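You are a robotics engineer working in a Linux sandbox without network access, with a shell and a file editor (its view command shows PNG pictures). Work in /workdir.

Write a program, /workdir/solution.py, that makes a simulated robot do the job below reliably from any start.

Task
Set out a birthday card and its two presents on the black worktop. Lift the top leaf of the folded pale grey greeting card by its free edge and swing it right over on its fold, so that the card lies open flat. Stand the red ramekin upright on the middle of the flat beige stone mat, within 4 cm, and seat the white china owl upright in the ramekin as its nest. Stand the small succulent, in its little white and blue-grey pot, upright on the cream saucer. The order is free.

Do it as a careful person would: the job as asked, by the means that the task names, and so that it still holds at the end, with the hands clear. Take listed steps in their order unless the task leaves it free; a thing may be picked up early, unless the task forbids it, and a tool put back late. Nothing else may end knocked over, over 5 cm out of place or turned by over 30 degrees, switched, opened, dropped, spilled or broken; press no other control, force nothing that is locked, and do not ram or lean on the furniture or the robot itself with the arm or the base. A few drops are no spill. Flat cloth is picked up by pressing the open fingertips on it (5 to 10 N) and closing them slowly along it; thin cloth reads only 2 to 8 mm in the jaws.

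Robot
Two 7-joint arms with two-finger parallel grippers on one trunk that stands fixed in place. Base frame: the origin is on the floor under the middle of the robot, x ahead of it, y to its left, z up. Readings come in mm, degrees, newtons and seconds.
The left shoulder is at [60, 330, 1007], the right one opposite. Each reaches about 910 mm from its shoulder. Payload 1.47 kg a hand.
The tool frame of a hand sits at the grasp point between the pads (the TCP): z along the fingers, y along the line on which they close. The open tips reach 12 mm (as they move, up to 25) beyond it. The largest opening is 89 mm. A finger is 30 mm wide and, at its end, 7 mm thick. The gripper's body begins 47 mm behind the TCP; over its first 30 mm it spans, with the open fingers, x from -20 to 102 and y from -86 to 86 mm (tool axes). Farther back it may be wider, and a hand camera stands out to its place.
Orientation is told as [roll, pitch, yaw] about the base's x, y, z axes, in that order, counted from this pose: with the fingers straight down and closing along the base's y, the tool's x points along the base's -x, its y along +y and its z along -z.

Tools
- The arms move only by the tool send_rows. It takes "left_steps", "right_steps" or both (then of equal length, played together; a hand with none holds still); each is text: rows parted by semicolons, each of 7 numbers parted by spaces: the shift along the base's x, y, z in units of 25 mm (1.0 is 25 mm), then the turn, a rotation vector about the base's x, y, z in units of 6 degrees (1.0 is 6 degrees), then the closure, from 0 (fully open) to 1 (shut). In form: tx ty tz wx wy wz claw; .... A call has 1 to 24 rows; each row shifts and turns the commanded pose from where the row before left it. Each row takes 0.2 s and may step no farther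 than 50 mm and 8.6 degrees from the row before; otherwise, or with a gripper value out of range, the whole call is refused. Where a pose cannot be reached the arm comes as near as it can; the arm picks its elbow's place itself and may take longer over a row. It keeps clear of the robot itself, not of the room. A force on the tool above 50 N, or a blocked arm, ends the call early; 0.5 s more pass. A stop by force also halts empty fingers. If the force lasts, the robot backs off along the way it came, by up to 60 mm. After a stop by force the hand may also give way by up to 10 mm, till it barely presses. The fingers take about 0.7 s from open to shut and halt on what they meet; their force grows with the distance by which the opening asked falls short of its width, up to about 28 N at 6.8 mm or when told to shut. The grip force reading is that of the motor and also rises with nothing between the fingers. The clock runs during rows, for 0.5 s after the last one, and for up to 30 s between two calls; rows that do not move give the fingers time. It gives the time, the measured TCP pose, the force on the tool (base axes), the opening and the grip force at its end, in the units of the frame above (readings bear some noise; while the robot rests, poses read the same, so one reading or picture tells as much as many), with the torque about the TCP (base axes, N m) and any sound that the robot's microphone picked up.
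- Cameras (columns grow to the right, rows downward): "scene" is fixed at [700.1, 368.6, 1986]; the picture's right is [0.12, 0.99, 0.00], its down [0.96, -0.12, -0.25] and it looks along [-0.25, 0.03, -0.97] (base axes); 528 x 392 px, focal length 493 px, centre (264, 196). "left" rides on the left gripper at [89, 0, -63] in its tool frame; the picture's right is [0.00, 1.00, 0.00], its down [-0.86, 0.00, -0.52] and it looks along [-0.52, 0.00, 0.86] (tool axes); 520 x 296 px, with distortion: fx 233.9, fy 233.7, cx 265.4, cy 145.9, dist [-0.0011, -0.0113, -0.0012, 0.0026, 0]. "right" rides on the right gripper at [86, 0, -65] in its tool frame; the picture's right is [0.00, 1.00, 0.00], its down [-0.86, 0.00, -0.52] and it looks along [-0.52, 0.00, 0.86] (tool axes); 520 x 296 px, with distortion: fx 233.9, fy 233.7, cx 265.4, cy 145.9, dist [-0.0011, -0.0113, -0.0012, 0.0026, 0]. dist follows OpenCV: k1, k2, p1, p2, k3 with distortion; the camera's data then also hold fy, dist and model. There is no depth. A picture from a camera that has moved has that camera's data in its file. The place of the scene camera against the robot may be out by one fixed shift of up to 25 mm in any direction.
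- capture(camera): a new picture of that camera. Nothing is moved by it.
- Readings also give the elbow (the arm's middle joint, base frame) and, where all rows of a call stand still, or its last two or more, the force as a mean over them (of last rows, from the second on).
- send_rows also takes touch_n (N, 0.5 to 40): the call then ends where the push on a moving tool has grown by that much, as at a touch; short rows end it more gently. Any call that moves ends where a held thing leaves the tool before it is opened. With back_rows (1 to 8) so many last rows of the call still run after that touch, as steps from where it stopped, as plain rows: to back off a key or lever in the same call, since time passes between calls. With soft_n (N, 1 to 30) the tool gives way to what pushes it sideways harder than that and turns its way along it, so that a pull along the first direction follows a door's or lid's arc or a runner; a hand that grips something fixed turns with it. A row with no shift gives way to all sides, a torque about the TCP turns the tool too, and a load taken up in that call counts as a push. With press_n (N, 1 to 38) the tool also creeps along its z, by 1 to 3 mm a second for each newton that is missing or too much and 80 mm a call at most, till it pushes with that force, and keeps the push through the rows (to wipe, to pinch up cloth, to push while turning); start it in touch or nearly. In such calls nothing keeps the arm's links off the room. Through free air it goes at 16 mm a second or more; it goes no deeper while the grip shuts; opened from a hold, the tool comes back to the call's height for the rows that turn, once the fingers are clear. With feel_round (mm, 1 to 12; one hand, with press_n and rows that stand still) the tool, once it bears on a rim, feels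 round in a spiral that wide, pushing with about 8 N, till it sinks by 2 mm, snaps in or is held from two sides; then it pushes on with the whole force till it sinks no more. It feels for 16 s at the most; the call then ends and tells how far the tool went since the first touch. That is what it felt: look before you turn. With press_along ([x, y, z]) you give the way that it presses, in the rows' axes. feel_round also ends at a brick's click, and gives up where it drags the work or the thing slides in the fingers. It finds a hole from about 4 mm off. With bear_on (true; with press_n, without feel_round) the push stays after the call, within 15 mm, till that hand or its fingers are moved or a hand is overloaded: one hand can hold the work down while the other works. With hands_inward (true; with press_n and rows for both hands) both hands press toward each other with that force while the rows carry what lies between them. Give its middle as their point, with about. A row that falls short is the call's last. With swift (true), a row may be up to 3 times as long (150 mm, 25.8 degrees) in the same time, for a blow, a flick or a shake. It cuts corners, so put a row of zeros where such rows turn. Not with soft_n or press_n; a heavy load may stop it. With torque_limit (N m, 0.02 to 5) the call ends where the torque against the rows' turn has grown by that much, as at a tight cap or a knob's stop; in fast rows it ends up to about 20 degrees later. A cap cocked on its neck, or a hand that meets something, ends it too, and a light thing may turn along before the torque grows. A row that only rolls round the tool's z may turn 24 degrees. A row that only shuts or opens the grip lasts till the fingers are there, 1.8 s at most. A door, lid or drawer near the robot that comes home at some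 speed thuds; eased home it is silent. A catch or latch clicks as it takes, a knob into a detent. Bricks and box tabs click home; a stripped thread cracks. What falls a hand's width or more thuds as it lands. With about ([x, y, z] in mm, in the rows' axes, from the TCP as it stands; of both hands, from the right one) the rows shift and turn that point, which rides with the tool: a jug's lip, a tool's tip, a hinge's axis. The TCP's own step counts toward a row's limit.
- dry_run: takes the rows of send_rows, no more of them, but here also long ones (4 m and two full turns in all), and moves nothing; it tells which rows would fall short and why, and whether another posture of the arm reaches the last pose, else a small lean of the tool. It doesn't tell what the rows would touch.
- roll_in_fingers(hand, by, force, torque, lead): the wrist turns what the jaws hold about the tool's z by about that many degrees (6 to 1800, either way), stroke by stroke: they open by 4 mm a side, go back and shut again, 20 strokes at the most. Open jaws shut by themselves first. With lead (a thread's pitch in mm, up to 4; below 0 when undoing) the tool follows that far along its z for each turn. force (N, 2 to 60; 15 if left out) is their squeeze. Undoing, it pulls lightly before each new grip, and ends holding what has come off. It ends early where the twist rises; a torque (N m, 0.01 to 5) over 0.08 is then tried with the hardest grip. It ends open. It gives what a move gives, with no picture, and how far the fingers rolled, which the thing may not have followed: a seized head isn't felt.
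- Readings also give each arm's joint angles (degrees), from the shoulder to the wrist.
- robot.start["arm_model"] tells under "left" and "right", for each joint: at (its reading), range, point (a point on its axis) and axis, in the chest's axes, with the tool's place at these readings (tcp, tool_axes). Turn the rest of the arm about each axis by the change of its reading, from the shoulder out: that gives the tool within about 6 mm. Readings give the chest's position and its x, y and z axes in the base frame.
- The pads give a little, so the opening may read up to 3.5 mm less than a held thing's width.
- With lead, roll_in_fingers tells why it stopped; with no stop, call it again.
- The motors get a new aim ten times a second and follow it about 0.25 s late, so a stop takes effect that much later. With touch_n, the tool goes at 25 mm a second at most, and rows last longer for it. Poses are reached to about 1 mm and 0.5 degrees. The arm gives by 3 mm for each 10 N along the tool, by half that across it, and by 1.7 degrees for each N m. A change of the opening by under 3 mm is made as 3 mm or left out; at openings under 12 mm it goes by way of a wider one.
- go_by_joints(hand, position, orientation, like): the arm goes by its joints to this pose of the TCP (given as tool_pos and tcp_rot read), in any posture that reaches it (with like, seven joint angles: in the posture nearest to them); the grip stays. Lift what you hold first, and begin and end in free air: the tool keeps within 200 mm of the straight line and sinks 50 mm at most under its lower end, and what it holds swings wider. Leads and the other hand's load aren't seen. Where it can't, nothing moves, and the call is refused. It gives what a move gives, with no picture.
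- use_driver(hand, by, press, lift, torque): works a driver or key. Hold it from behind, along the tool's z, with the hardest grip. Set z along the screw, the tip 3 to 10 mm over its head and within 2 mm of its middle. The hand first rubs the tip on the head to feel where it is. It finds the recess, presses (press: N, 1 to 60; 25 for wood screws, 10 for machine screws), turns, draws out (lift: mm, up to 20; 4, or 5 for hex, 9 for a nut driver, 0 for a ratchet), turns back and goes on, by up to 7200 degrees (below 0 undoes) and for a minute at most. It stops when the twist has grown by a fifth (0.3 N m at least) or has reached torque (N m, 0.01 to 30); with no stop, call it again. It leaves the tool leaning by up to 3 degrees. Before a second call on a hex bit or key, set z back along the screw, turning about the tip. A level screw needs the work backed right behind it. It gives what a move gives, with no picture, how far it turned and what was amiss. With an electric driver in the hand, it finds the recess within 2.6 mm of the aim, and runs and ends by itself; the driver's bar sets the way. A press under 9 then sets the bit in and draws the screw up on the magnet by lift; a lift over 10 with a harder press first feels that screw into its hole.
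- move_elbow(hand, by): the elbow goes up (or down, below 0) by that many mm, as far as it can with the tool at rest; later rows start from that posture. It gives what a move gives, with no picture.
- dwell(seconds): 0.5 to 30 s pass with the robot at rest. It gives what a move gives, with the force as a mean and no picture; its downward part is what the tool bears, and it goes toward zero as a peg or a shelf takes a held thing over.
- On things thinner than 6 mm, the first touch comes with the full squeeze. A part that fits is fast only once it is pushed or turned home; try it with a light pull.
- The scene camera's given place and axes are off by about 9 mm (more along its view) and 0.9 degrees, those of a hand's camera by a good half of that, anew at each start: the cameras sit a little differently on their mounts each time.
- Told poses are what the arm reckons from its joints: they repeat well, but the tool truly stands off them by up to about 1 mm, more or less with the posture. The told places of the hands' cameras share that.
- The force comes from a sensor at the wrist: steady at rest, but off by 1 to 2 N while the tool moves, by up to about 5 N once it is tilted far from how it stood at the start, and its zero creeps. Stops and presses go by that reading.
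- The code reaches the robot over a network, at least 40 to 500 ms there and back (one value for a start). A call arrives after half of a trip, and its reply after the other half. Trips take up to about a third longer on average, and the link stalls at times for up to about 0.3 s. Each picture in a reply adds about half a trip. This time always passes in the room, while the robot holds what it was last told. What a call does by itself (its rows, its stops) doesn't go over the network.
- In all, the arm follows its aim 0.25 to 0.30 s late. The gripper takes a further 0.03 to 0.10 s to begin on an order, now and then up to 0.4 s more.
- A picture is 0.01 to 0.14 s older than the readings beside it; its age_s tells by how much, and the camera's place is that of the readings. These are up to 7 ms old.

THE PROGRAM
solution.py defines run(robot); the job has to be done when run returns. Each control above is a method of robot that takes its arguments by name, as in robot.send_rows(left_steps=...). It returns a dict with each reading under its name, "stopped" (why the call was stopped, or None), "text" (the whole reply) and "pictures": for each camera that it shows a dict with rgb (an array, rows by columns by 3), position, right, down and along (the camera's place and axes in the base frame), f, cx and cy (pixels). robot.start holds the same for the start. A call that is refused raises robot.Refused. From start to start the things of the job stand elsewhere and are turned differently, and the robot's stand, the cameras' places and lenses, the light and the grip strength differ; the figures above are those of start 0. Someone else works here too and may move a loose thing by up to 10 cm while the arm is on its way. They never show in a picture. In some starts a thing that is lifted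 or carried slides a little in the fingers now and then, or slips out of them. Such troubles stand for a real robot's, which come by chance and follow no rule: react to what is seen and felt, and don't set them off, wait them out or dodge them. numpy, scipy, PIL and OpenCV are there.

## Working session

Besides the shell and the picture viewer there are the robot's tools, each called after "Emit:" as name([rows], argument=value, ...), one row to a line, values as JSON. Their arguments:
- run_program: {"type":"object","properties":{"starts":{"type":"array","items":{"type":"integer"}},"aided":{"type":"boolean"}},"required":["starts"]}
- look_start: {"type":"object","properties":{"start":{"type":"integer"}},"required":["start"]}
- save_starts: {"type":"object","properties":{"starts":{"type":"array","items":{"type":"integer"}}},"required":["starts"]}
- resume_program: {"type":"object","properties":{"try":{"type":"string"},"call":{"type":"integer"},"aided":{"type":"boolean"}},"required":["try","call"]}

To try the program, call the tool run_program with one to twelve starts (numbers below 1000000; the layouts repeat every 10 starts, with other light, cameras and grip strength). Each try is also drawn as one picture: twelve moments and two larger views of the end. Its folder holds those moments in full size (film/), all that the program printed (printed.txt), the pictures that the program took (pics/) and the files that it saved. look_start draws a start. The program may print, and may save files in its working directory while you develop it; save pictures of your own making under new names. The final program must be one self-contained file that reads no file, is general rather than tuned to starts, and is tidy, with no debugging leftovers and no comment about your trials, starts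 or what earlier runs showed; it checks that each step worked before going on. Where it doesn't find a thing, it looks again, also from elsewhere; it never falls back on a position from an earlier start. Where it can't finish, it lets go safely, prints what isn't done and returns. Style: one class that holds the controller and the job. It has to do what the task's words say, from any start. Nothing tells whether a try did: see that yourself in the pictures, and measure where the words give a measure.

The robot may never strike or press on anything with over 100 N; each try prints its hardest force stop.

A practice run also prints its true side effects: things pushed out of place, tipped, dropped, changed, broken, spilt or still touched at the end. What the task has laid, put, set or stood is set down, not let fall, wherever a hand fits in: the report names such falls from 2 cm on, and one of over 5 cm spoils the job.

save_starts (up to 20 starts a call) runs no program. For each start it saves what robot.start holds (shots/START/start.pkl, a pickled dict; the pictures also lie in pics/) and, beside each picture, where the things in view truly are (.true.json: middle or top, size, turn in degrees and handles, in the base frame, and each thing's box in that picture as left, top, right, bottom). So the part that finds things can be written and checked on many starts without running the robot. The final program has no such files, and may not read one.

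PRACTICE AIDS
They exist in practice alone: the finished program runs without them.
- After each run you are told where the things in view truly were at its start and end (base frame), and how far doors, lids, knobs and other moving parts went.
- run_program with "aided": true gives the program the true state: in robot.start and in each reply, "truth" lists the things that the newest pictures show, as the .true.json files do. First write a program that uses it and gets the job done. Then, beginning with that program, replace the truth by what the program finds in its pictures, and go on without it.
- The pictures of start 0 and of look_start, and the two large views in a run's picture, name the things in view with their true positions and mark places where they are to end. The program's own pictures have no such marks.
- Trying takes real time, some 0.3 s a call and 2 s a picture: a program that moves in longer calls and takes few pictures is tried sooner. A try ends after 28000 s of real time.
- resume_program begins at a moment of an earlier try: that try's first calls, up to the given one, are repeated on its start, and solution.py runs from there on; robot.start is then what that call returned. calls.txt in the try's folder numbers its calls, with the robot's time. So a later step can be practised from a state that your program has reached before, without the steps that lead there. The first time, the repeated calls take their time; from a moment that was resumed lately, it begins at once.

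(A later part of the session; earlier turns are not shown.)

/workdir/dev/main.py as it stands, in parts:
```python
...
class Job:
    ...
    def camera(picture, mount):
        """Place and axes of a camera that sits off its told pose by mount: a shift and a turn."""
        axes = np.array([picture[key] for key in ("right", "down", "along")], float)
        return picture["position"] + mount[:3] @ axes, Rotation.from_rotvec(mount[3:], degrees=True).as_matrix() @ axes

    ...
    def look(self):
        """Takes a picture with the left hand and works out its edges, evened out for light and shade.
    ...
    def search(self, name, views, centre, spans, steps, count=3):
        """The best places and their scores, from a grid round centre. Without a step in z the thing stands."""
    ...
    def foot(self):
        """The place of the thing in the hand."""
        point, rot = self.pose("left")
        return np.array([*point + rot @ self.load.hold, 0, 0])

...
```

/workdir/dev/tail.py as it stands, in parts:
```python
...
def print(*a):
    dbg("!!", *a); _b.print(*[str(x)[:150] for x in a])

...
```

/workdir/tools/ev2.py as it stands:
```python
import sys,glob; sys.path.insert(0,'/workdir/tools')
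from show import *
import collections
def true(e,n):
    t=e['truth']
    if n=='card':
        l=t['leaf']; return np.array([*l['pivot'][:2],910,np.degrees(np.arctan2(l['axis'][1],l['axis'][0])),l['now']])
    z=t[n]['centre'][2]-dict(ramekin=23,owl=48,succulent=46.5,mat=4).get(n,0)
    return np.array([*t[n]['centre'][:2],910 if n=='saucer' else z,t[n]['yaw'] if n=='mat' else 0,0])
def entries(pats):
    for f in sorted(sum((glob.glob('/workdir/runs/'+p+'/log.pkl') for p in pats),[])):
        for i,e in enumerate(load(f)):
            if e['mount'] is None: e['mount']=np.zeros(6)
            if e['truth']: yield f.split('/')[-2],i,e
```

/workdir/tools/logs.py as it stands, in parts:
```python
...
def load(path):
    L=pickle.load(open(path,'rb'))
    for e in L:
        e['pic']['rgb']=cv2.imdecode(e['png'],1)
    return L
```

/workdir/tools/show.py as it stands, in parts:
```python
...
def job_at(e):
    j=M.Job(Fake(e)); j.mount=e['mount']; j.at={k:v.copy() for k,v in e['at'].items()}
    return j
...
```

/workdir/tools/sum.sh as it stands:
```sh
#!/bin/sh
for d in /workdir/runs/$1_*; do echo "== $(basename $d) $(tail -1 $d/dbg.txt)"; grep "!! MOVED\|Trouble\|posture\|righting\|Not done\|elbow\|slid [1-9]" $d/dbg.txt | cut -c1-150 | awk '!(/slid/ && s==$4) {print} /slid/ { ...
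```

Emit:
run_program(starts=[120,121,122,123,124,125,126,127,128,129,130,133], aided=true)

```text
start 120: the program ran to its end; ended at 297 s after 187 calls; force stops 0; side effects: none; picture: runs/026_start120/film.png
truly, at the start (base frame, mm): greeting card back leaf middle [400.0, 195.0, 951.0], turned to 31.9 degrees (shut 0.0, open 180.0); ramekin middle [405.0, 435.0, 933.0], turned 44.0 degrees; stone plant mat middle [540.0, 748.0, 914.0], turned 1.0 degrees; white china owl middle [672.0, 416.0, 958.0], turned -82.0 degrees; ramekin top [405.0, 435.0, 918.0], turned 44.0 degrees; small succulent middle [560.0, 390.0, 956.0], turned -124.0 degrees; saucer top [682.0, 184.0, 916.0], turned 166.0 degrees; greeting card middle [400.0, 207.0, 910.0], turned 0.0 degrees; front left hob knob middle [360.0, -205.0, 862.0], turned to 0.0 degrees (shut 0.0, open -270.0)
truly, at the end (base frame, mm): greeting card back leaf middle [404.0, 58.0, 910.0], turned to 180.0 degrees (shut 0.0, open 180.0); ramekin middle [539.0, 747.0, 941.0], turned 55.0 degrees; stone plant mat middle [540.0, 748.0, 914.0], turned 1.0 degrees; white china owl middle [537.0, 746.0, 974.0], turned -59.0 degrees; ramekin top [539.0, 747.0, 926.0], turned 55.0 degrees; small succulent middle [682.0, 184.0, 963.0], turned -123.0 degrees; greeting card middle [404.0, 206.0, 910.0], turned 0.0 degrees; scone middle [688.0, -318.0, 985.0]; scone middle [743.0, -383.0, 1064.0]; scone middle [729.0, -346.0, 1024.0]; rear right hob knob middle [360.0, -345.0, 862.0], turned to 0.0 degrees (shut 0.0, open -270.0); rear left hob knob middle [360.0, -275.0, 862.0], turned to 0.0 degrees (shut 0.0, open -270.0); front right hob knob middle [360.0, -415.0, 862.0], turned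 to 0.0 degrees (shut 0.0, open -270.0); scone middle [728.0, -386.0, 985.0]; front left hob knob middle [360.0, -205.0, 862.0], turned to 0.0 degrees (shut 0.0, open -270.0); scone middle [732.0, -465.0, 985.0]
truly, parts that move: greeting card back leaf turns from 0 (shut) to 180 (open) degrees: 31.9 at the start, 31.9 to 180 on the way, 180 at the end; front left hob knob turns from 0 (shut) to -270 (open) degrees: 0 at the start, 0 to 0 on the way, 0 at the end; rear right hob knob turns from 0 (shut) to -270 (open) degrees: 0 at the start, 0 to 0 on the way, 0 at the end; rear left hob knob turns from 0 (shut) to -270 (open) degrees: 0 at the start, 0 to 0 on the way, 0 at the end; front right hob knob turns from 0 (shut) to -270 (open) degrees: 0 at the start, 0 to 0 on the way, 0 at the end; star lamp button slides from 0 (shut) to 4 (open) mm: -0 at the start, -0 to -0 on the way, -0 at the end; left unit top drawer slides from 0 (shut) to 420 (open) mm: 0 at the start, 0 to 0 on the way, 0 at the end; left unit middle drawer slides from 0 (shut) to 420 (open) mm: 0 at the start, 0 to 0 on the way, 0 at the end
Trouble: the succulent is no longer where it was
All done.

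start 121: the program ran to its end; ended at 289 s after 176 calls; force stops 0; side effects: none; picture: runs/026_start121/film.png
truly, at the start (base frame, mm): greeting card back leaf middle [400.0, 145.0, 951.0], turned to 31.9 degrees (shut 0.0, open 180.0); ramekin middle [398.0, 358.0, 933.0], turned 103.0 degrees; stone plant mat middle [532.0, 660.0, 914.0], turned -159.0 degrees; white china owl middle [533.0, 457.0, 958.0], turned -88.0 degrees; ramekin top [398.0, 358.0, 918.0], turned 103.0 degrees; small succulent middle [544.0, 308.0, 956.0], turned -143.0 degrees; saucer top [617.0, -29.0, 916.0], turned 58.0 degrees; greeting card middle [400.0, 157.0, 910.0], turned 0.0 degrees; saucer middle [617.0, -29.0, 920.0], turned 58.0 degrees; front left hob knob middle [360.0, -255.0, 862.0], turned to 0.0 degrees (shut 0.0, open -270.0); rear left hob knob middle [360.0, -325.0, 862.0], turned to 0.0 degrees (shut 0.0, open -270.0)
truly, at the end (base frame, mm): greeting card back leaf middle [394.0, 3.0, 910.0], turned to 180.0 degrees (shut 0.0, open 180.0); ramekin middle [531.0, 658.0, 941.0], turned 125.0 degrees; stone plant mat middle [532.0, 660.0, 914.0], turned -159.0 degrees; white china owl middle [531.0, 658.0, 974.0], turned -78.0 degrees; ramekin top [531.0, 658.0, 926.0], turned 125.0 degrees; small succulent middle [616.0, -28.0, 963.0], turned -174.0 degrees; saucer top [617.0, -29.0, 916.0], turned 58.0 degrees; scone middle [688.0, -368.0, 985.0]; greeting card middle [401.0, 151.0, 910.0], turned -3.0 degrees; scone middle [729.0, -396.0, 1024.0]; rear left hob knob middle [360.0, -325.0, 862.0], turned to 0.0 degrees (shut 0.0, open -270.0); scone middle [743.0, -433.0, 1064.0]; rear right hob knob middle [360.0, -395.0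, 862.0], turned to 0.0 degrees (shut 0.0, open -270.0); front left hob knob middle [360.0, -255.0, 862.0], turned to 0.0 degrees (shut 0.0, open -270.0); front right hob knob middle [360.0, -465.0, 862.0], turned to 0.0 degrees (shut 0.0, open -270.0); scone middle [728.0, -436.0, 985.0]
truly, parts that move: greeting card back leaf turns from 0 (shut) to 180 (open) degrees: 31.9 at the start, 31.9 to 180 on the way, 180 at the end; front left hob knob turns from 0 (shut) to -270 (open) degrees: 0 at the start, 0 to 0 on the way, 0 at the end; rear left hob knob turns from 0 (shut) to -270 (open) degrees: 0 at the start, 0 to 0 on the way, 0 at the end; rear right hob knob turns from 0 (shut) to -270 (open) degrees: 0 at the start, 0 to 0 on the way, 0 at the end; front right hob knob turns from 0 (shut) to -270 (open) degrees: 0 at the start, 0 to 0 on the way, 0 at the end; left unit top drawer slides from 0 (shut) to 420 (open) mm: 0 at the start, 0 to 0 on the way, 0 at the end; star lamp button slides from 0 (shut) to 4 (open) mm: -0 at the start, -0 to -0 on the way, -0 at the end
All done.

start 122: the program ran to its end; ended at 328 s after 172 calls; force stops 0; side effects: none; picture: runs/026_start122/film.png
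truly, at the start (base frame, mm): greeting card back leaf middle [400.0, 145.0, 951.0], turned to 31.9 degrees (shut 0.0, open 180.0); ramekin middle [476.0, 407.0, 933.0], turned -150.0 degrees; stone plant mat middle [552.0, 748.0, 914.0], turned 148.0 degrees; white china owl middle [613.0, 456.0, 958.0], turned -79.0 degrees; ramekin top [476.0, 407.0, 918.0], turned -150.0 degrees; small succulent middle [636.0, 343.0, 956.0], turned -139.0 degrees; saucer top [649.0, 63.0, 916.0], turned 18.0 degrees; greeting card middle [400.0, 157.0, 910.0], turned 0.0 degrees; two-tone candle jar middle [777.0, 511.0, 965.0], turned -90.0 degrees; saucer middle [649.0, 63.0, 920.0], turned 18.0 degrees; front left hob knob middle [360.0, -255.0, 862.0], turned to 0.0 degrees (shut 0.0, open -270.0)
truly, at the end (base frame, mm): greeting card back leaf middle [401.0, 4.0, 910.0], turned to 180.0 degrees (shut 0.0, open 180.0); ramekin middle [552.0, 746.0, 941.0], turned -135.0 degrees; stone plant mat middle [552.0, 748.0, 914.0], turned 148.0 degrees; white china owl middle [551.0, 744.0, 974.0], turned -61.0 degrees; ramekin top [552.0, 746.0, 926.0], turned -135.0 degrees; small succulent middle [648.0, 65.0, 963.0], turned -164.0 degrees; scone middle [688.0, -368.0, 985.0]; greeting card middle [405.0, 152.0, 910.0], turned -2.0 degrees; scone middle [729.0, -396.0, 1024.0]; rear left hob knob middle [360.0, -325.0, 862.0], turned to 0.0 degrees (shut 0.0, open -270.0); scone middle [743.0, -433.0, 1064.0]; rear right hob knob middle [360.0, -395.0, 862.0], turned to 0.0 degrees (shut 0.0, open -270.0); front left hob knob middle [360.0, -255.0, 862.0], turned to 0.0 degrees (shut 0.0, open -270.0); front right hob knob middle [360.0, -465.0, 862.0], turned to 0.0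 degrees (shut 0.0, open -270.0); scone middle [728.0, -436.0, 985.0]; grey butter dish cover middle [765.0, -258.0, 1010.0], turned -88.0 degrees
truly, parts that move: greeting card back leaf turns from 0 (shut) to 180 (open) degrees: 31.9 at the start, 31.9 to 180 on the way, 180 at the end; front left hob knob turns from 0 (shut) to -270 (open) degrees: 0 at the start, 0 to 0 on the way, 0 at the end; rear left hob knob turns from 0 (shut) to -270 (open) degrees: 0 at the start, 0 to 0 on the way, 0 at the end; rear right hob knob turns from 0 (shut) to -270 (open) degrees: 0 at the start, 0 to 0 on the way, 0 at the end; front right hob knob turns from 0 (shut) to -270 (open) degrees: 0 at the start, 0 to 0 on the way, 0 at the end; star lamp button slides from 0 (shut) to 4 (open) mm: -0 at the start, -0 to -0 on the way, -0 at the end; left unit top drawer slides from 0 (shut) to 420 (open) mm: 0 at the start, 0 to 0 on the way, 0 at the end; left unit middle drawer slides from 0 (shut) to 420 (open) mm: 0 at the start, 0 to 0 on the way, 0 at the end
All done.

start 123: the program ran to its end; ended at 320 s after 193 calls; force stops 0; side effects: none; picture: runs/026_start123/film.png
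truly, at the start (base frame, mm): greeting card back leaf middle [350.0, 145.0, 951.0], turned to 31.9 degrees (shut 0.0, open 180.0); ramekin middle [326.0, 316.0, 933.0], turned 58.0 degrees; stone plant mat middle [464.0, 651.0, 914.0], turned 103.0 degrees; white china owl middle [631.0, 456.0, 958.0], turned -5.0 degrees; ramekin top [326.0, 316.0, 918.0], turned 58.0 degrees; small succulent middle [522.0, 316.0, 956.0], turned -113.0 degrees; saucer top [627.0, -34.0, 916.0], turned -95.0 degrees; scone middle [638.0, -368.0, 985.0]; scone middle [679.0, -396.0, 1024.0]; scone middle [693.0, -433.0, 1064.0]; scone middle [678.0, -436.0, 985.0]; grey butter dish cover middle [715.0, -258.0, 1010.0], turned -88.0 degrees; scone middle [718.0, -370.0, 985.0]; thin serving board middle [716.0, -368.0, 959.0], turned -89.0 degrees; grey butter dish middle [715.0, -258.0, 974.0], turned -88.0 degrees; scone middle [704.0, -474.0, 1024.0]
truly, at the end (base frame, mm): greeting card back leaf middle [347.0, 9.0, 910.0], turned to 180.0 degrees (shut 0.0, open 180.0); ramekin middle [461.0, 649.0, 941.0], turned 87.0 degrees; stone plant mat middle [464.0, 651.0, 914.0], turned 103.0 degrees; white china owl middle [461.0, 651.0, 974.0], turned 31.0 degrees; ramekin top [461.0, 649.0, 926.0], turned 87.0 degrees; small succulent middle [627.0, -34.0, 963.0], turned -143.0 degrees; saucer top [627.0, -34.0, 916.0], turned -95.0 degrees; scone middle [638.0, -368.0, 985.0]; scone middle [679.0, -396.0, 1024.0]; scone middle [693.0, -433.0, 1064.0]; scone middle [678.0, -436.0, 985.0]; grey butter dish cover middle [715.0, -258.0, 1010.0], turned -88.0 degrees; greeting card middle [354.0, 157.0, 910.0], turned -3.0 degrees; scone middle [704.0, -474.0, 1024.0]; scone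 middle [718.0, -370.0, 985.0]; rear left hob knob middle [310.0, -325.0, 862.0], turned to 0.0 degrees (shut 0.0, open -270.0)
truly, parts that move: greeting card back leaf turns from 0 (shut) to 180 (open) degrees: 31.9 at the start, 31.8 to 180 on the way, 180 at the end; rear left hob knob turns from 0 (shut) to -270 (open) degrees: 0 at the start, 0 to 0 on the way, 0 at the end; left unit top drawer slides from 0 (shut) to 420 (open) mm: 0 at the start, 0 to 0 on the way, 0 at the end; star lamp button slides from 0 (shut) to 4 (open) mm: -0 at the start, -0 to -0 on the way, -0 at the end; front left hob knob turns from 0 (shut) to -270 (open) degrees: 0 at the start, 0 to 0 on the way, 0 at the end; rear right hob knob turns from 0 (shut) to -270 (open) degrees: 0 at the start, 0 to 0 on the way, 0 at the end; front right hob knob turns from 0 (shut) to -270 (open) degrees: 0 at the start, 0 to 0 on the way, 0 at the end
Trouble: the owl is no longer where it was
All done.

start 124: the program ran to its end; ended at 345 s after 207 calls; force stops 0; side effects: none; picture: runs/026_start124/film.png
truly, at the start (base frame, mm): greeting card back leaf middle [400.0, 195.0, 951.0], turned to 31.9 degrees (shut 0.0, open 180.0); ramekin middle [454.0, 468.0, 933.0], turned 129.0 degrees; stone plant mat middle [570.0, 798.0, 914.0], turned 15.0 degrees; white china owl middle [644.0, 514.0, 958.0], turned 93.0 degrees; ramekin top [454.0, 468.0, 918.0], turned 129.0 degrees; small succulent middle [537.0, 212.0, 956.0], turned -53.0 degrees; saucer top [525.0, 13.0, 916.0], turned -11.0 degrees; saucer middle [525.0, 13.0, 920.0], turned -11.0 degrees; greeting card middle [400.0, 207.0, 910.0], turned 0.0 degrees; front left hob knob middle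 [360.0, -205.0, 862.0], turned to 0.0 degrees (shut 0.0, open -270.0); rear left hob knob middle [360.0, -275.0, 862.0], turned to 0.0 degrees (shut 0.0, open -270.0); two-tone candle jar middle [777.0, 561.0, 965.0], turned -90.0 degrees
truly, at the end (base frame, mm): greeting card back leaf middle [389.0, 60.0, 910.0], turned to 180.0 degrees (shut 0.0, open 180.0); ramekin middle [572.0, 796.0, 941.0], turned 128.0 degrees; stone plant mat middle [570.0, 798.0, 914.0], turned 15.0 degrees; white china owl middle [571.0, 796.0, 974.0], turned 103.0 degrees; small succulent middle [526.0, 14.0, 963.0], turned -73.0 degrees; greeting card middle [385.0, 208.0, 910.0], turned 2.0 degrees; scone middle [688.0, -318.0, 985.0]; scone middle [743.0, -383.0, 1064.0]; scone middle [729.0, -346.0, 1024.0]; rear right hob knob middle [360.0, -345.0, 862.0], turned to 0.0 degrees (shut 0.0, open -270.0); rear left hob knob middle [360.0, -275.0, 862.0], turned to 0.0 degrees (shut 0.0, open -270.0); front right hob knob middle [360.0, -415.0, 862.0], turned to 0.0 degrees (shut 0.0, open -270.0); scone middle [728.0, -386.0, 985.0]; front left hob knob middle [360.0, -205.0, 862.0], turned to 0.0 degrees (shut 0.0, open -270.0); scone middle [754.0, -424.0, 1024.0]; scone middle [732.0, -465.0, 985.0]
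truly, parts that move: greeting card back leaf turns from 0 (shut) to 180 (open) degrees: 31.9 at the start, 31.9 to 180 on the way, 180 at the end; front left hob knob turns from 0 (shut) to -270 (open) degrees: 0 at the start, 0 to 0 on the way, 0 at the end; rear left hob knob turns from 0 (shut) to -270 (open) degrees: 0 at the start, 0 to 0 on the way, 0 at the end; rear right hob knob turns from 0 (shut) to -270 (open) degrees: 0 at the start, 0 to 0 on the way, 0 at the end; front right hob knob turns from 0 (shut) to -270 (open) degrees: 0 at the start, 0 to 0 on the way, 0 at the end; left unit top drawer slides from 0 (shut) to 420 (open) mm: 0 at the start, 0 to 0 on the way, 0 at the end; star lamp button slides from 0 (shut) to 4 (open) mm: -0 at the start, -0 to -0 on the way, -0 at the end; left unit middle drawer slides from 0 (shut) to 420 (open) mm: 0 at the start, 0 to 0 on the way, 0 at the end
Trouble: the views of the ramekin don't agree
All done.

start 125: the program ran to its end; ended at 354 s after 185 calls; force stops 0; side effects: none; picture: runs/026_start125/film.png
truly, at the start (base frame, mm): greeting card back leaf middle [400.0, 245.0, 951.0], turned to 31.9 degrees (shut 0.0, open 180.0); ramekin middle [426.0, 489.0, 933.0], turned -63.0 degrees; stone plant mat middle [341.0, 723.0, 914.0], turned 77.0 degrees; white china owl middle [616.0, 523.0, 958.0], turned -104.0 degrees; ramekin top [426.0, 489.0, 918.0], turned -63.0 degrees; small succulent middle [669.0, 416.0, 956.0], turned -179.0 degrees; saucer top [657.0, 211.0, 916.0], turned -172.0 degrees; greeting card middle [400.0, 257.0, 910.0], turned 0.0 degrees; front left hob knob middle [360.0, -155.0, 862.0], turned to 0.0 degrees (shut 0.0, open -270.0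); rear left hob knob middle [360.0, -225.0, 862.0], turned to 0.0 degrees (shut 0.0, open -270.0); rear right hob knob middle [360.0, -295.0, 862.0], turned to 0.0 degrees (shut 0.0, open -270.0); saucer middle [657.0, 211.0, 920.0], turned -172.0 degrees
truly, at the end (base frame, mm): ramekin middle [342.0, 723.0, 941.0], turned -15.0 degrees; stone plant mat middle [341.0, 723.0, 914.0], turned 77.0 degrees; white china owl middle [343.0, 724.0, 974.0], turned -98.0 degrees; small succulent middle [656.0, 212.0, 963.0], turned 158.0 degrees; greeting card middle [401.0, 257.0, 910.0], turned -1.0 degrees; scone middle [743.0, -333.0, 1064.0]; scone middle [688.0, -268.0, 985.0]; scone middle [729.0, -296.0, 1024.0]; front right hob knob middle [360.0, -365.0, 862.0], turned to 0.0 degrees (shut 0.0, open -270.0); rear right hob knob middle [360.0, -295.0, 862.0], turned to 0.0 degrees (shut 0.0, open -270.0); scone middle [728.0, -336.0, 985.0]; scone middle [754.0, -374.0, 1024.0]; rear left hob knob middle [360.0, -225.0, 862.0], turned to 0.0 degrees (shut 0.0, open -270.0); top left oven knob middle [360.0, -455.0, 862.0], turned to 0.0 degrees (shut 0.0, open 270.0); scone middle [732.0, -414.0, 985.0]; saucer middle [657.0, 211.0, 920.0], turned -172.0 degrees
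truly, parts that move: greeting card back leaf turns from 0 (shut) to 180 (open) degrees: 31.9 at the start, 31.9 to 180 on the way, 180 at the end; front left hob knob turns from 0 (shut) to -270 (open) degrees: 0 at the start, 0 to 0 on the way, 0 at the end; rear left hob knob turns from 0 (shut) to -270 (open) degrees: 0 at the start, 0 to 0 on the way, 0 at the end; rear right hob knob turns from 0 (shut) to -270 (open) degrees: 0 at the start, 0 to 0 on the way, 0 at the end; front right hob knob turns from 0 (shut) to -270 (open) degrees: 0 at the start, 0 to 0 on the way, 0 at the end; top left oven knob turns from 0 (shut) to 270 (open) degrees: 0 at the start, 0 to 0 on the way, 0 at the end; star lamp button slides from 0 (shut) to 4 (open) mm: -0 at the start, -0 to -0 on the way, -0 at the end; left unit top drawer slides from 0 (shut) to 420 (open) mm: 0 at the start, 0 to 0 on the way, 0 at the end
Trouble: the ramekin is no longer where it was
All done.

start 126: the program ran to its end; ended at 249 s after 160 calls; force stops 0; side effects: none; picture: runs/026_start126/film.png
truly, at the start (base frame, mm): greeting card back leaf middle [450.0, 195.0, 951.0], turned to 31.9 degrees (shut 0.0, open 180.0); ramekin middle [433.0, 464.0, 933.0], turned -164.0 degrees; stone plant mat middle [342.0, 651.0, 914.0], turned -159.0 degrees; white china owl middle [558.0, 452.0, 958.0], turned 159.0 degrees; ramekin top [433.0, 464.0, 918.0], turned -164.0 degrees; small succulent middle [704.0, 395.0, 956.0], turned 90.0 degrees; saucer top [661.0, 237.0, 916.0], turned 34.0 degrees; greeting card middle [450.0, 207.0, 910.0], turned 0.0 degrees; front left hob knob middle [410.0, -205.0, 862.0], turned to 0.0 degrees (shut 0.0, open -270.0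)
truly, at the end (base frame, mm): greeting card back leaf middle [452.0, 59.0, 910.0], turned to 180.0 degrees (shut 0.0, open 180.0); ramekin middle [342.0, 650.0, 941.0], turned -156.0 degrees; stone plant mat middle [342.0, 651.0, 914.0], turned -159.0 degrees; white china owl middle [341.0, 649.0, 974.0], turned 169.0 degrees; small succulent middle [661.0, 238.0, 963.0], turned 75.0 degrees; greeting card middle [453.0, 207.0, 910.0], turned 0.0 degrees; rear right hob knob middle [410.0, -345.0, 862.0], turned to 0.0 degrees (shut 0.0, open -270.0); rear left hob knob middle [410.0, -275.0, 862.0], turned to 0.0 degrees (shut 0.0, open -270.0); front right hob knob middle [410.0, -415.0, 862.0], turned to 0.0 degrees (shut 0.0, open -270.0); front left hob knob middle [410.0, -205.0, 862.0], turned to 0.0 degrees (shut 0.0, open -270.0); scone middle [738.0, -318.0, 985.0]; saucer middle [661.0, 237.0, 920.0], turned 34.0 degrees; top left oven knob middle [410.0, -505.0, 862.0], turned to 0.0 degrees (shut 0.0, open 270.0); scone middle [779.0, -346.0, 1024.0]; scone middle [793.0, -383.0, 1064.0]; scone middle [778.0, -386.0, 985.0]
truly, parts that move: greeting card back leaf turns from 0 (shut) to 180 (open) degrees: 31.9 at the start, 31.9 to 180 on the way, 180 at the end; front left hob knob turns from 0 (shut) to -270 (open) degrees: 0 at the start, 0 to 0 on the way, 0 at the end; rear right hob knob turns from 0 (shut) to -270 (open) degrees: 0 at the start, 0 to 0 on the way, 0 at the end; rear left hob knob turns from 0 (shut) to -270 (open) degrees: 0 at the start, 0 to 0 on the way, 0 at the end; front right hob knob turns from 0 (shut) to -270 (open) degrees: 0 at the start, 0 to 0 on the way, 0 at the end; top left oven knob turns from 0 (shut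) to 270 (open) degrees: 0 at the start, 0 to 0 on the way, 0 at the end; left unit top drawer slides from 0 (shut) to 420 (open) mm: 0 at the start, 0 to 0 on the way, 0 at the end; star lamp button slides from 0 (shut) to 4 (open) mm: -0 at the start, -0 to -0 on the way, -0 at the end
All done.

start 127: the program ran to its end; ended at 343 s after 186 calls; force stops 0; side effects: none; picture: runs/026_start127/film.png
truly, at the start (base frame, mm): greeting card back leaf middle [450.0, 145.0, 951.0], turned to 31.9 degrees (shut 0.0, open 180.0); ramekin middle [474.0, 419.0, 933.0], turned -47.0 degrees; stone plant mat middle [479.0, 677.0, 914.0], turned -150.0 degrees; white china owl middle [633.0, 412.0, 958.0], turned -78.0 degrees; ramekin top [474.0, 419.0, 918.0], turned -47.0 degrees; small succulent middle [720.0, 246.0, 956.0], turned -108.0 degrees; saucer top [643.0, 27.0, 916.0], turned 62.0 degrees; greeting card middle [450.0, 157.0, 910.0], turned 0.0 degrees; saucer middle [643.0, 27.0, 920.0], turned 62.0 degrees; front left hob knob middle [410.0, -255.0, 862.0], turned to 0.0 degrees (shut 0.0, open -270.0); rear left hob knob middle [410.0, -325.0, 862.0], turned to 0.0 degrees (shut 0.0, open -270.0)
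truly, at the end (base frame, mm): greeting card back leaf middle [447.0, 9.0, 910.0], turned to 180.0 degrees (shut 0.0, open 180.0); ramekin middle [479.0, 676.0, 941.0], turned -5.0 degrees; stone plant mat middle [479.0, 677.0, 914.0], turned -150.0 degrees; white china owl middle [480.0, 675.0, 974.0], turned -61.0 degrees; ramekin top [479.0, 676.0, 926.0], turned -5.0 degrees; small succulent middle [643.0, 29.0, 963.0], turned -128.0 degrees; greeting card middle [451.0, 157.0, 910.0], turned -2.0 degrees; rear left hob knob middle [410.0, -325.0, 862.0], turned to 0.0 degrees (shut 0.0, open -270.0); rear right hob knob middle [410.0, -395.0, 862.0], turned to 0.0 degrees (shut 0.0, open -270.0); front left hob knob middle [410.0, -255.0, 862.0], turned to 0.0 degrees (shut 0.0, open -270.0); front right hob knob middle [410.0, -465.0, 862.0], turned to 0.0 degrees (shut 0.0, open -270.0); scone middle [738.0, -368.0, 985.0]; scone middle [779.0, -396.0, 1024.0]; top left oven knob middle [410.0, -555.0, 862.0], turned to 0.0 degrees (shut 0.0, open 270.0); grey butter dish cover middle [815.0, -258.0, 1010.0], turned -88.0 degrees; scone middle [804.0, -474.0, 1024.0]
truly, parts that move: greeting card back leaf turns from 0 (shut) to 180 (open) degrees: 31.9 at the start, 31.9 to 180 on the way, 180 at the end; front left hob knob turns from 0 (shut) to -270 (open) degrees: 0 at the start, 0 to 0 on the way, 0 at the end; rear left hob knob turns from 0 (shut) to -270 (open) degrees: 0 at the start, 0 to 0 on the way, 0 at the end; rear right hob knob turns from 0 (shut) to -270 (open) degrees: 0 at the start, 0 to 0 on the way, 0 at the end; front right hob knob turns from 0 (shut) to -270 (open) degrees: 0 at the start, 0 to 0 on the way, 0 at the end; top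 left oven knob turns from 0 (shut) to 270 (open) degrees: 0 at the start, 0 to 0 on the way, 0 at the end; left unit top drawer slides from 0 (shut) to 420 (open) mm: 0 at the start, 0 to 0 on the way, 0 at the end; star lamp button slides from 0 (shut) to 4 (open) mm: -0 at the start, -0 to -0 on the way, -0 at the end
Trouble: the fingers touched something on their way round the ramekin
All done.

start 128: the program ran to its end; ended at 285 s after 168 calls; force stops 0; side effects: none; picture: runs/026_start128/film.png
truly, at the start (base frame, mm): greeting card back leaf middle [400.0, 195.0, 951.0], turned to 31.9 degrees (shut 0.0, open 180.0); ramekin middle [365.0, 375.0, 933.0], turned 75.0 degrees; stone plant mat middle [604.0, 716.0, 914.0], turned -110.0 degrees; white china owl middle [673.0, 504.0, 958.0], turned -85.0 degrees; ramekin top [365.0, 375.0, 918.0], turned 75.0 degrees; small succulent middle [568.0, 341.0, 956.0], turned 21.0 degrees; saucer top [675.0, 107.0, 916.0], turned 39.0 degrees; greeting card middle [400.0, 207.0, 910.0], turned 0.0 degrees; front left hob knob middle [360.0, -205.0, 862.0], turned to 0.0 degrees (shut 0.0, open -270.0)
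truly, at the end (base frame, mm): greeting card back leaf middle [404.0, 56.0, 910.0], turned to 180.0 degrees (shut 0.0, open 180.0); ramekin middle [601.0, 716.0, 941.0], turned 79.0 degrees; stone plant mat middle [604.0, 716.0, 914.0], turned -110.0 degrees; white china owl middle [597.0, 715.0, 974.0], turned -75.0 degrees; small succulent middle [675.0, 106.0, 963.0], turned 0.0 degrees; greeting card middle [401.0, 204.0, 910.0], turned 1.0 degrees; scone middle [688.0, -318.0, 985.0]; scone middle [743.0, -383.0, 1064.0]; scone middle [729.0, -346.0, 1024.0]; rear right hob knob middle [360.0, -345.0, 862.0], turned to 0.0 degrees (shut 0.0, open -270.0); rear left hob knob middle [360.0, -275.0, 862.0], turned to 0.0 degrees (shut 0.0, open -270.0); front right hob knob middle [360.0, -415.0, 862.0], turned to 0.0 degrees (shut 0.0, open -270.0); scone middle [728.0, -386.0, 985.0]; front left hob knob middle [360.0, -205.0, 862.0], turned to 0.0 degrees (shut 0.0, open -270.0); scone middle [754.0, -424.0, 1024.0]; scone middle [732.0, -465.0, 985.0]
truly, parts that move: greeting card back leaf turns from 0 (shut) to 180 (open) degrees: 31.9 at the start, 31.9 to 180 on the way, 180 at the end; front left hob knob turns from 0 (shut) to -270 (open) degrees: 0 at the start, 0 to 0 on the way, 0 at the end; rear right hob knob turns from 0 (shut) to -270 (open) degrees: 0 at the start, 0 to 0 on the way, 0 at the end; rear left hob knob turns from 0 (shut) to -270 (open) degrees: 0 at the start, 0 to 0 on the way, 0 at the end; front right hob knob turns from 0 (shut) to -270 (open) degrees: 0 at the start, 0 to 0 on the way, 0 at the end; left unit top drawer slides from 0 (shut) to 420 (open) mm: 0 at the start, 0 to 0 on the way, 0 at the end; left unit middle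 drawer slides from 0 (shut) to 420 (open) mm: 0 at the start, 0 to 0 on the way, 0 at the end
All done.

start 129: the program ran to its end; ended at 294 s after 170 calls; force stops 0; side effects: none; picture: runs/026_start129/film.png
truly, at the start (base frame, mm): greeting card back leaf middle [400.0, 195.0, 951.0], turned to 31.9 degrees (shut 0.0, open 180.0); ramekin middle [355.0, 439.0, 933.0], turned -84.0 degrees; stone plant mat middle [294.0, 657.0, 914.0], turned -134.0 degrees; white china owl middle [613.0, 461.0, 958.0], turned 170.0 degrees; ramekin top [355.0, 439.0, 918.0], turned -84.0 degrees; small succulent middle [572.0, 194.0, 956.0], turned -89.0 degrees; saucer top [533.0, 12.0, 916.0], turned -98.0 degrees; greeting card middle [400.0, 207.0, 910.0], turned 0.0 degrees; saucer middle [533.0, 12.0, 920.0], turned -98.0 degrees; front left hob knob middle [360.0, -205.0, 862.0], turned to 0.0 degrees (shut 0.0, open -270.0); rear left hob knob middle [360.0, -275.0, 862.0], turned to 0.0 degrees (shut 0.0, open -270.0)
truly, at the end (base frame, mm): greeting card back leaf middle [394.0, 60.0, 910.0], turned to 180.0 degrees (shut 0.0, open 180.0); ramekin middle [295.0, 654.0, 941.0], turned -80.0 degrees; stone plant mat middle [294.0, 657.0, 914.0], turned -134.0 degrees; white china owl middle [295.0, 656.0, 974.0], turned -178.0 degrees; small succulent middle [534.0, 13.0, 963.0], turned -108.0 degrees; saucer top [533.0, 12.0, 916.0], turned -98.0 degrees; greeting card middle [401.0, 208.0, 910.0], turned -3.0 degrees; scone middle [688.0, -318.0, 985.0]; scone middle [743.0, -383.0, 1064.0]; scone middle [729.0, -346.0, 1024.0]; rear right hob knob middle [360.0, -345.0, 862.0], turned to 0.0 degrees (shut 0.0, open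 -270.0); rear left hob knob middle [360.0, -275.0, 862.0], turned to 0.0 degrees (shut 0.0, open -270.0); front right hob knob middle [360.0, -415.0, 862.0], turned to 0.0 degrees (shut 0.0, open -270.0); scone middle [728.0, -386.0, 985.0]; front left hob knob middle [360.0, -205.0, 862.0], turned to 0.0 degrees (shut 0.0, open -270.0); scone middle [732.0, -465.0, 985.0]
truly, parts that move: greeting card back leaf turns from 0 (shut) to 180 (open) degrees: 31.9 at the start, 31.9 to 180 on the way, 180 at the end; front left hob knob turns from 0 (shut) to -270 (open) degrees: 0 at the start, 0 to 0 on the way, 0 at the end; rear left hob knob turns from 0 (shut) to -270 (open) degrees: 0 at the start, 0 to 0 on the way, 0 at the end; rear right hob knob turns from 0 (shut) to -270 (open) degrees: 0 at the start, 0 to 0 on the way, 0 at the end; front right hob knob turns from 0 (shut) to -270 (open) degrees: 0 at the start, 0 to 0 on the way, 0 at the end; top left oven knob turns from 0 (shut) to 270 (open) degrees: 0 at the start, 0 to 0 on the way, 0 at the end; left unit top drawer slides from 0 (shut) to 420 (open) mm: 0 at the start, 0 to 0 on the way, 0 at the end; left unit middle drawer slides from 0 (shut) to 420 (open) mm: 0 at the start, 0 to 0 on the way, 0 at the end
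All done.

start 130: the program ran to its end; ended at 287 s after 184 calls; force stops 0; side effects: none; picture: runs/026_start130/film.png
truly, at the start (base frame, mm): greeting card back leaf middle [400.0, 195.0, 951.0], turned to 31.9 degrees (shut 0.0, open 180.0); ramekin middle [405.0, 435.0, 933.0], turned 44.0 degrees; stone plant mat middle [540.0, 748.0, 914.0], turned 1.0 degrees; white china owl middle [672.0, 416.0, 958.0], turned -82.0 degrees; ramekin top [405.0, 435.0, 918.0], turned 44.0 degrees; small succulent middle [560.0, 390.0, 956.0], turned -124.0 degrees; saucer top [682.0, 184.0, 916.0], turned 166.0 degrees; greeting card middle [400.0, 207.0, 910.0], turned 0.0 degrees; front left hob knob middle [360.0, -205.0, 862.0], turned to 0.0 degrees (shut 0.0, open -270.0); saucer middle [682.0, 184.0, 920.0], turned 166.0 degrees; rear left hob knob middle [360.0, -275.0, 862.0], turned to 0.0 degrees (shut 0.0, open -270.0); left unit top drawer middle [555.0, 242.0, 764.0], slid to 0.0 (shut 0.0, open 420.0)
truly, at the end (base frame, mm): greeting card back leaf middle [393.0, 57.0, 910.0], turned to 180.0 degrees (shut 0.0, open 180.0); ramekin middle [539.0, 745.0, 941.0], turned 54.0 degrees; stone plant mat middle [540.0, 748.0, 914.0], turned 1.0 degrees; white china owl middle [537.0, 745.0, 974.0], turned -54.0 degrees; small succulent middle [682.0, 183.0, 963.0], turned -143.0 degrees; greeting card middle [398.0, 205.0, 910.0], turned -2.0 degrees; scone middle [688.0, -318.0, 985.0]; scone middle [729.0, -346.0, 1024.0]; rear right hob knob middle [360.0, -345.0, 862.0], turned to 0.0 degrees (shut 0.0, open -270.0); rear left hob knob middle [360.0, -275.0, 862.0], turned to 0.0 degrees (shut 0.0, open -270.0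); front right hob knob middle [360.0, -415.0, 862.0], turned to 0.0 degrees (shut 0.0, open -270.0); front left hob knob middle [360.0, -205.0, 862.0], turned to 0.0 degrees (shut 0.0, open -270.0); scone middle [754.0, -424.0, 1024.0]; scone middle [732.0, -465.0, 985.0]; top left oven knob middle [360.0, -505.0, 862.0], turned to 0.0 degrees (shut 0.0, open 270.0); scone middle [768.0, -320.0, 985.0]
truly, parts that move: greeting card back leaf turns from 0 (shut) to 180 (open) degrees: 31.9 at the start, 31.9 to 180 on the way, 180 at the end; front left hob knob turns from 0 (shut) to -270 (open) degrees: 0 at the start, 0 to 0 on the way, 0 at the end; rear left hob knob turns from 0 (shut) to -270 (open) degrees: 0 at the start, 0 to 0 on the way, 0 at the end; left unit top drawer slides from 0 (shut) to 420 (open) mm: 0 at the start, 0 to 0 on the way, 0 at the end; rear right hob knob turns from 0 (shut) to -270 (open) degrees: 0 at the start, 0 to 0 on the way, 0 at the end; front right hob knob turns from 0 (shut) to -270 (open) degrees: 0 at the start, 0 to 0 on the way, 0 at the end; top left oven knob turns from 0 (shut) to 270 (open) degrees: 0 at the start, 0 to 0 on the way, 0 at the end
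Trouble: the owl is no longer where it was
All done.

start 133: the program ran to its end; ended at 363 s after 192 calls; force stops 0; side effects: none; picture: runs/026_start133/film.png
truly, at the start (base frame, mm): greeting card back leaf middle [350.0, 145.0, 951.0], turned to 31.9 degrees (shut 0.0, open 180.0); ramekin middle [326.0, 316.0, 933.0], turned 58.0 degrees; stone plant mat middle [464.0, 651.0, 914.0], turned 103.0 degrees; white china owl middle [631.0, 456.0, 958.0], turned -5.0 degrees; ramekin top [326.0, 316.0, 918.0], turned 58.0 degrees; small succulent middle [522.0, 316.0, 956.0], turned -113.0 degrees; saucer top [627.0, -34.0, 916.0], turned -95.0 degrees; scone middle [638.0, -368.0, 985.0]; scone middle [679.0, -396.0, 1024.0]; scone middle [693.0, -433.0, 1064.0]; scone middle [678.0, -436.0, 985.0]; grey butter dish cover middle [715.0, -258.0, 1010.0], turned -88.0 degrees; scone middle [718.0, -370.0, 985.0]; thin serving board middle [716.0, -368.0, 959.0], turned -89.0 degrees; grey butter dish middle [715.0, -258.0, 974.0], turned -88.0 degrees; scone middle [704.0, -474.0, 1024.0]
truly, at the end (base frame, mm): greeting card back leaf middle [351.0, 9.0, 910.0], turned to 180.0 degrees (shut 0.0, open 180.0); ramekin middle [462.0, 651.0, 941.0], turned 102.0 degrees; stone plant mat middle [464.0, 651.0, 914.0], turned 103.0 degrees; white china owl middle [463.0, 650.0, 974.0], turned 6.0 degrees; small succulent middle [626.0, -31.0, 963.0], turned -139.0 degrees; saucer top [627.0, -34.0, 916.0], turned -95.0 degrees; scone middle [638.0, -368.0, 985.0]; scone middle [679.0, -396.0, 1024.0]; scone middle [693.0, -433.0, 1064.0]; scone middle [678.0, -436.0, 985.0]; grey butter dish cover middle [715.0, -258.0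, 1010.0], turned -88.0 degrees; greeting card middle [349.0, 157.0, 910.0], turned 0.0 degrees; scone middle [704.0, -474.0, 1024.0]; scone middle [718.0, -370.0, 985.0]; rear left hob knob middle [310.0, -325.0, 862.0], turned to 0.0 degrees (shut 0.0, open -270.0); grey butter dish middle [715.0, -258.0, 974.0], turned -88.0 degrees
truly, parts that move: greeting card back leaf turns from 0 (shut) to 180 (open) degrees: 31.9 at the start, 31.9 to 180 on the way, 180 at the end; rear left hob knob turns from 0 (shut) to -270 (open) degrees: 0 at the start, 0 to 0 on the way, 0 at the end; left unit top drawer slides from 0 (shut) to 420 (open) mm: 0 at the start, 0 to 0 on the way, 0 at the end; star lamp button slides from 0 (shut) to 4 (open) mm: -0 at the start, -0 to -0 on the way, -0 at the end; front left hob knob turns from 0 (shut) to -270 (open) degrees: 0 at the start, 0 to 0 on the way, 0 at the end; rear right hob knob turns from 0 (shut) to -270 (open) degrees: 0 at the start, 0 to 0 on the way, 0 at the end; front right hob knob turns from 0 (shut) to -270 (open) degrees: 0 at the start, 0 to 0 on the way, 0 at the end
Trouble: the ramekin is no longer where it was
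All done.
```

```bash
cd /workdir; sh tools/sum.sh 026 6; head -32 runs/026_start124/dbg.txt | cut -c1-150
```

```text
== 026_start120 END t 296.6 pictures 76 cpu 40
!! MOVED succulent [560.0, 390.0, 956.0] -124.0 -> [551.0, 396.0, 957.0] -123.0 t 163.7 tcp [543.9, 395.4, 1069.6]
!! MOVED succulent [551.0, 396.0, 957.0] -123.0 -> [532.0, 408.0, 957.0] -126.0 t None tcp None
!! MOVED succulent [532.0, 408.0, 957.0] -126.0 -> [486.0, 439.0, 956.0] -130.0 t 169.2 tcp [553.7, 392.1, 966.3]
!! Trouble: the succulent is no longer where it was
== 026_start121 END t 288.8 pictures 71 cpu 35
== 026_start122 END t 328.1 pictures 70 cpu 36
== 026_start123 END t 320.0 pictures 77 cpu 35
!! MOVED owl [631.0, 456.0, 958.0] -5.0 -> [568.0, 444.0, 958.0] -7.0 t 132.6 tcp [630.7, 455.3, 977.0]
!! Trouble: the owl is no longer where it was
== 026_start124 END t 345.2 pictures 84 cpu 37
!! Trouble: the views of the ramekin don't agree
!! MOVED card [401.0, 208.0, 910.0] 2.0 -> [386.0, 207.0, 910.0] 2.0 t 271.9 tcp [388.3, 273.2, 932.0]
== 026_start125 END t 353.6 pictures 75 cpu 39
!! MOVED ramekin [426.0, 489.0, 933.0] -63.0 -> [495.0, 466.0, 933.0] -57.0 t 92.0 tcp [425.0, 450.7, 949.6]
!! Trouble: the ramekin is no longer where it was
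    load ramekin slid 6.0 h 20 err [-0.2  0.5 -1.9] tilt 3 w 7.5 F [0.5, -0.1, -1.4]
== 026_start126 END t 249.1 pictures 64 cpu 38
    elbow [90.9, 336.2, 1302.9] [229.1, -565.1, 1076.9] [-13.4, -4.0, 2.1, 132.6, 43.0, 67.8, 145.4] [-40.0, -0.2, -0.4] [1.3, 0.1, 2.1] 0.0
    elbow [90.9, 336.2, 1302.9] [230.0, -564.9, 1073.1] [-13.4, -4.0, 2.1, 132.6, 43.1, 67.8, 145.4] [-40.0, -0.2, -0.4] [1.6, -0.4, 1.4] 0.0
    elbow [90.9, 336.2, 1302.9] [192.1, -593.2, 1049.8] [-13.4, -4.0, 2.1, 132.6, 43.1, 67.8, 145.4] [-40.0, -0.2, -0.4] [1.6, -0.2, 1.5] 0.0
== 026_start127 END t 342.7 pictures 74 cpu 37
!! MOVED ramekin [474.0, 419.0, 933.0] -47.0 -> [458.0, 363.0, 933.0] -46.0 t 88.8 tcp [464.6, 381.7, 979.7]
!! Trouble: the fingers touched something on their way round the ramekin
== 026_start128 END t 284.5 pictures 67 cpu 34
    load ramekin slid 6.0 h 19 err [ 0.6  0.3 -3.5] tilt 4 w 8.0 F [0.1, 0.3, -2.0]
== 026_start129 END t 294.0 pictures 68 cpu 34
== 026_start130 END t 287.2 pictures 74 cpu 35
!! Trouble: the owl is no longer where it was
== 026_start133 END t 363.2 pictures 77 cpu 37
!! MOVED ramekin [326.0, 316.0, 933.0] 58.0 -> [420.0, 327.0, 933.0] 57.0 t 95.5 tcp [307.4, 282.7, 949.6]
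!! Trouble: the ramekin is no longer where it was
    load succulent slid 13.5 h 24 err [ 1.4 -3.2 -0.5] tilt 0 w 76.8 F [0.4, 0.9, -3.0]
#0 t=5.9 survey<find<calibrate<calibrate [ 354.1  257.  1286.7] j3 7.7
#1 t=8.9 survey<find<calibrate<calibrate [ 341.6  442.3 1287.4] j3 -6.1
#2 t=10.9 survey<find<calibrate<calibrate [ 220.7  587.2 1287.4] j3 -21.1
    cand ramekin [([452.0, 469.0], 0.71), ([561.0, 200.0], 0.19), ([401.0, 541.0], 0.12)] err [-1.6  1.   0. ]
    cand ramekin [([456.0, 465.0], 0.65), ([566.0, 185.0], 0.17), ([586.0, 816.0], 0.16)] err [ 1.8 -2.8  0. ]
    cand ramekin [([462.0, 463.0], 0.64), ([582.0, 822.0], 0.15), ([595.0, 773.0], 0.13)] err [ 7.8 -5.   0. ] !! BIG
    cand ramekin [([452.0, 469.0], 0.71), ([456.0, 465.0], 0.65), ([462.0, 463.0], 0.64)] err [-1.6  1.   0. ]
#3 t=15.0 view<inspect<find<calibrate [ 427.5  468.1 1114.3] j3 -7.7
    spot ramekin seen 0.71 0.71 err [ 0.8 -3.3  0. ]  0.0s
#4 t=17.7 view<calibrate<calibrate<attempt [ 431.3  348.2 1123. ] j3 1.1
#5 t=20.6 view<calibrate<calibrate<attempt [ 508.7  485.4 1071. ] j3 -13.3
#6 t=23.6 view<calibrate<calibrate<attempt [ 405.2  495.7 1069.9] j3 -18.6
#7 t=28.3 view<calibrate<calibrate<attempt [ 460.5  465.3 1069.4] j3 -1.6
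!! Trouble: the views of the ramekin don't agree
#8 t=31.0 survey<find<calibrate<calibrate [ 353.8  256.1 1287.2] j3 12.7
#9 t=33.9 survey<find<calibrate<calibrate [ 341.4  443.4 1286.2] j3 -1.7
#10 t=36.0 survey<find<calibrate<calibrate [ 219.5  586.4 1287.8] j3 -17.2
    cand ramekin [([453.0, 469.0], 0.71), ([562.0, 200.0], 0.2), ([402.0, 541.0], 0.11)] err [-1.2  1.4  0. ]
    cand ramekin [([456.0, 465.0], 0.66), ([566.0, 184.0], 0.16), ([584.0, 816.0], 0.15)] err [ 1.8 -3.1  0. ]
    cand ramekin [([462.0, 463.0], 0.63), ([581.0, 822.0], 0.15), ([595.0, 772.0], 0.12)] err [ 7.8 -5.   0. ] !! BIG
    cand ramekin [([453.0, 469.0], 0.71), ([456.0, 465.0], 0.66), ([462.0, 463.0], 0.63)] err [-1.2  1.4  0. ]
#11 t=40.8 view<inspect<find<calibrate [ 428.1  470.9 1116. ] j3 -2.8
    spot ramekin seen 0.71 0.71 err [ 0.4 -3.5  0. ]  0.0s
#12 t=42.7 view<calibrate<calibrate<attempt [ 409.9  352.1 1121.9] j3 4.1
#13 t=46.2 view<calibrate<calibrate<attempt [ 511.6  473.3 1070.1] j3 -9.3
#14 t=49.3 view<calibrate<calibrate<attempt [ 412.5  504.  1069.2] j3 -16.2
#15 t=53.9 view<calibrate<calibrate<attempt [ 460.4  463.2 1069.7] j3 0.7
mount [3.61, -1.95, 7.27, -0.01, 0.17, -0.1] err [ 0.4 -0.2  0. ]
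#16 t=56.7 survey<overview<overview<work [ 353.5  256.3 1286.9] j3 14.8
#17 t=58.9 survey<overview<overview<work [ 340.7  444.1 1287.3] j3 -1.0
#18 t=60.9 survey<overview<overview<work [ 220.6  586.5 1286.5] j3 -15.0
    cand mat [([567.0, 794.0], 0.79), ([232.0, 249.0], 0.48), ([232.0, 249.0], 0.48)] err [-3.1 -3.6  0. ]
```

```bash
cd /workdir; grep -B7 -A1 "Trouble" runs/026_start130/dbg.txt | cut -c1-150; grep "spot owl" runs/026_start130/dbg.txt | cut -c1-90 | head -12; cat > tools/cal.py <<'E'
import sys; sys.path.insert(0,'/workdir/tools')
from ev2 import *
from scipy.optimize import least_squares
np.set_printoptions(suppress=True,precision=2,linewidth=200)
for run in sys.argv[1:]:
    L=load(run+'/log.pkl'); idx=[i for i,e in enumerate(L) if e['tag'].startswith('view<calibrate')]
    for k in range(0,len(idx),4):
        S=[]; sc=[]
        for i in idx[k:k+4]:
            e=L[i]; j=job_at(e); v=j.look(); foot=e['at']['ramekin']; middle=35*M.UP
            place,score=j.search('ramekin',[v],foot,(28,28,12,0,0),(4,4,6,0,0))[0]
            S.append((v.picture,v.axes@(place[:3]+middle-v.eye))); sc.append(score)
        def misfit(guess):
            errors=[guess[:3]/5,guess[3:6]/0.4]
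            for picture,seen in S:
                eye,axes=j.camera(picture,guess[:6])
                error,ray=axes@([*guess[6:],foot[2]]+middle-eye)-seen,seen/np.linalg.norm(seen)
                errors.append((error-0.8*ray*(ray@error))/0.4)
            return np.concatenate(errors)
        fit=least_squares(misfit,[*np.zeros(6),*foot[:2]])
        print(run[-8:],np.array(sc),'max res %.1f at %d'%(np.abs(fit.fun).max(),np.abs(fit.fun).argmax()),fit.x[:6],'err',fit.x[6:]-true(e,'ramekin')[:2])
E
python3 tools/cal.py runs/026_start12[0-9] runs/025_start10[04]
```

```text
#31 t=112.7 view<inspect<find<put [ 590.4  419.2 1140.1] j3 -3.1
    spot owl seen 0.63 0.63 err [ 0.9 -0.8  0. ]  0.0s
grasp owl (10, 0) [  3.9  71.4 -27.1] [20.3 47.4  0.9]
#32 t=114.5 confirm<pick<put<attempt [ 656.3  423.4 1080.2] j3 -1.3
    spot owl seen 0.61 0.61 err [ 0.5 -0.2  0. ]  0.0s
#33 t=119.7 confirm<grasp<pick<put [672.3 415.2 976.4] j3 -1.4
    spot owl seen 0.48 0.48 err [ 6.1 -6.1  0. ] !! BIG  0.1s
!! Trouble: the owl is no longer where it was
#34 t=127.0 survey<overview<overview<attempt [ 353.8  256.6 1287.7] j3 7.9
    spot owl seen 0.63 0.63 err [ 1.1 -1.   0. ]  0.0s
    spot owl no 0.0 0.0 err [ 1.1 -1.   0. ]  0.1s
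    spot owl no 0.0 0.0 err [ 1.1 -1.   0. ]  0.1s
    spot owl no 0.0 0.0 err [ 1.1 -1.   0. ]  0.1s
    spot owl no 0.05 0.12 err [ 1.1 -1.   0. ]  0.1s
    spot owl no 0.0 0.0 err [ 1.1 -1.   0. ]  0.1s
    spot owl seen 0.56 0.56 err [ 0.5 -1.9  0. ]  0.0s
    spot owl seen 0.63 0.63 err [ 0.9 -0.8  0. ]  0.0s
    spot owl seen 0.61 0.61 err [ 0.5 -0.2  0. ]  0.0s
    spot owl seen 0.48 0.48 err [ 6.1 -6.1  0. ] !! BIG  0.1s
    spot owl seen 0.56 0.56 err [ 0.5 -1.4  0. ]  0.0s
    spot owl seen 0.62 0.62 err [ 1.1 -1.   0. ]  0.0s
start120 [0.79 0.78 0.78 0.82] max res 1.3 at 2 [-6.31  4.86  6.61  0.12  0.34 -0.03] err [ 0.88 -0.9 ]
start121 [0.77 0.77 0.78 0.78] max res 0.5 at 8 [-0.73 -1.95  0.54 -0.04  0.01 -0.19] err [-0.7  -0.32]
start122 [0.65 0.67 0.71 0.64] max res 1.8 at 6 [-1.73 -2.51 -5.16  0.07 -0.43  0.01] err [-0.91  0.32]
start123 [0.77 0.77 0.76 0.78] max res 2.2 at 2 [ -0.11  -3.98 -11.05  -0.09  -0.42   0.03] err [-1.51  0.45]
start124 [0.78 0.79 0.79 0.65] max res 6.6 at 17 [ 3.36  2.92  5.3  -0.91  0.4   0.18] err [-0.92 -1.33]
start124 [0.78 0.78 0.77 0.81] max res 1.5 at 2 [ 3.61 -1.95  7.27 -0.01  0.17 -0.1 ] err [ 0.39 -0.21]
start125 [0.67 0.72 0.74 0.6 ] max res 3.2 at 17 [-0.22 -4.85  5.21 -0.4   0.36 -0.27] err [-1.72  1.04]
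start126 [0.65 0.63 0.68 0.67] max res 2.8 at 6 [-1.6   1.62  2.55  0.19 -0.65 -0.1 ] err [-1.36  0.69]
start127 [0.66 0.72 0.71 0.67] max res 1.5 at 8 [ 0.59 -1.1   3.03  0.23  0.04 -0.34] err [-1.03  0.57]
start128 [0.77 0.77 0.77 0.78] max res 1.5 at 0 [ 7.27  5.29 -2.58  0.05  0.03 -0.07] err [-0.51 -0.23]
start129 [0.78 0.79 0.77 0.78] max res 0.7 at 1 [ 1.09 -3.32 -0.9  -0.24 -0.13  0.17] err [0.49 0.11]
start100 [0.78 0.78 0.75 0.81] max res 0.7 at 4 [ 2.99 -0.07 -0.68 -0.03 -0.27 -0.07] err [-0.08  0.63]
start104 [0.62 0.72 0.69 0.66] max res 2.3 at 6 [ 3.61 -2.29  3.44  0.01 -0.57  0.1 ] err [ 0.17 -0.58]
```

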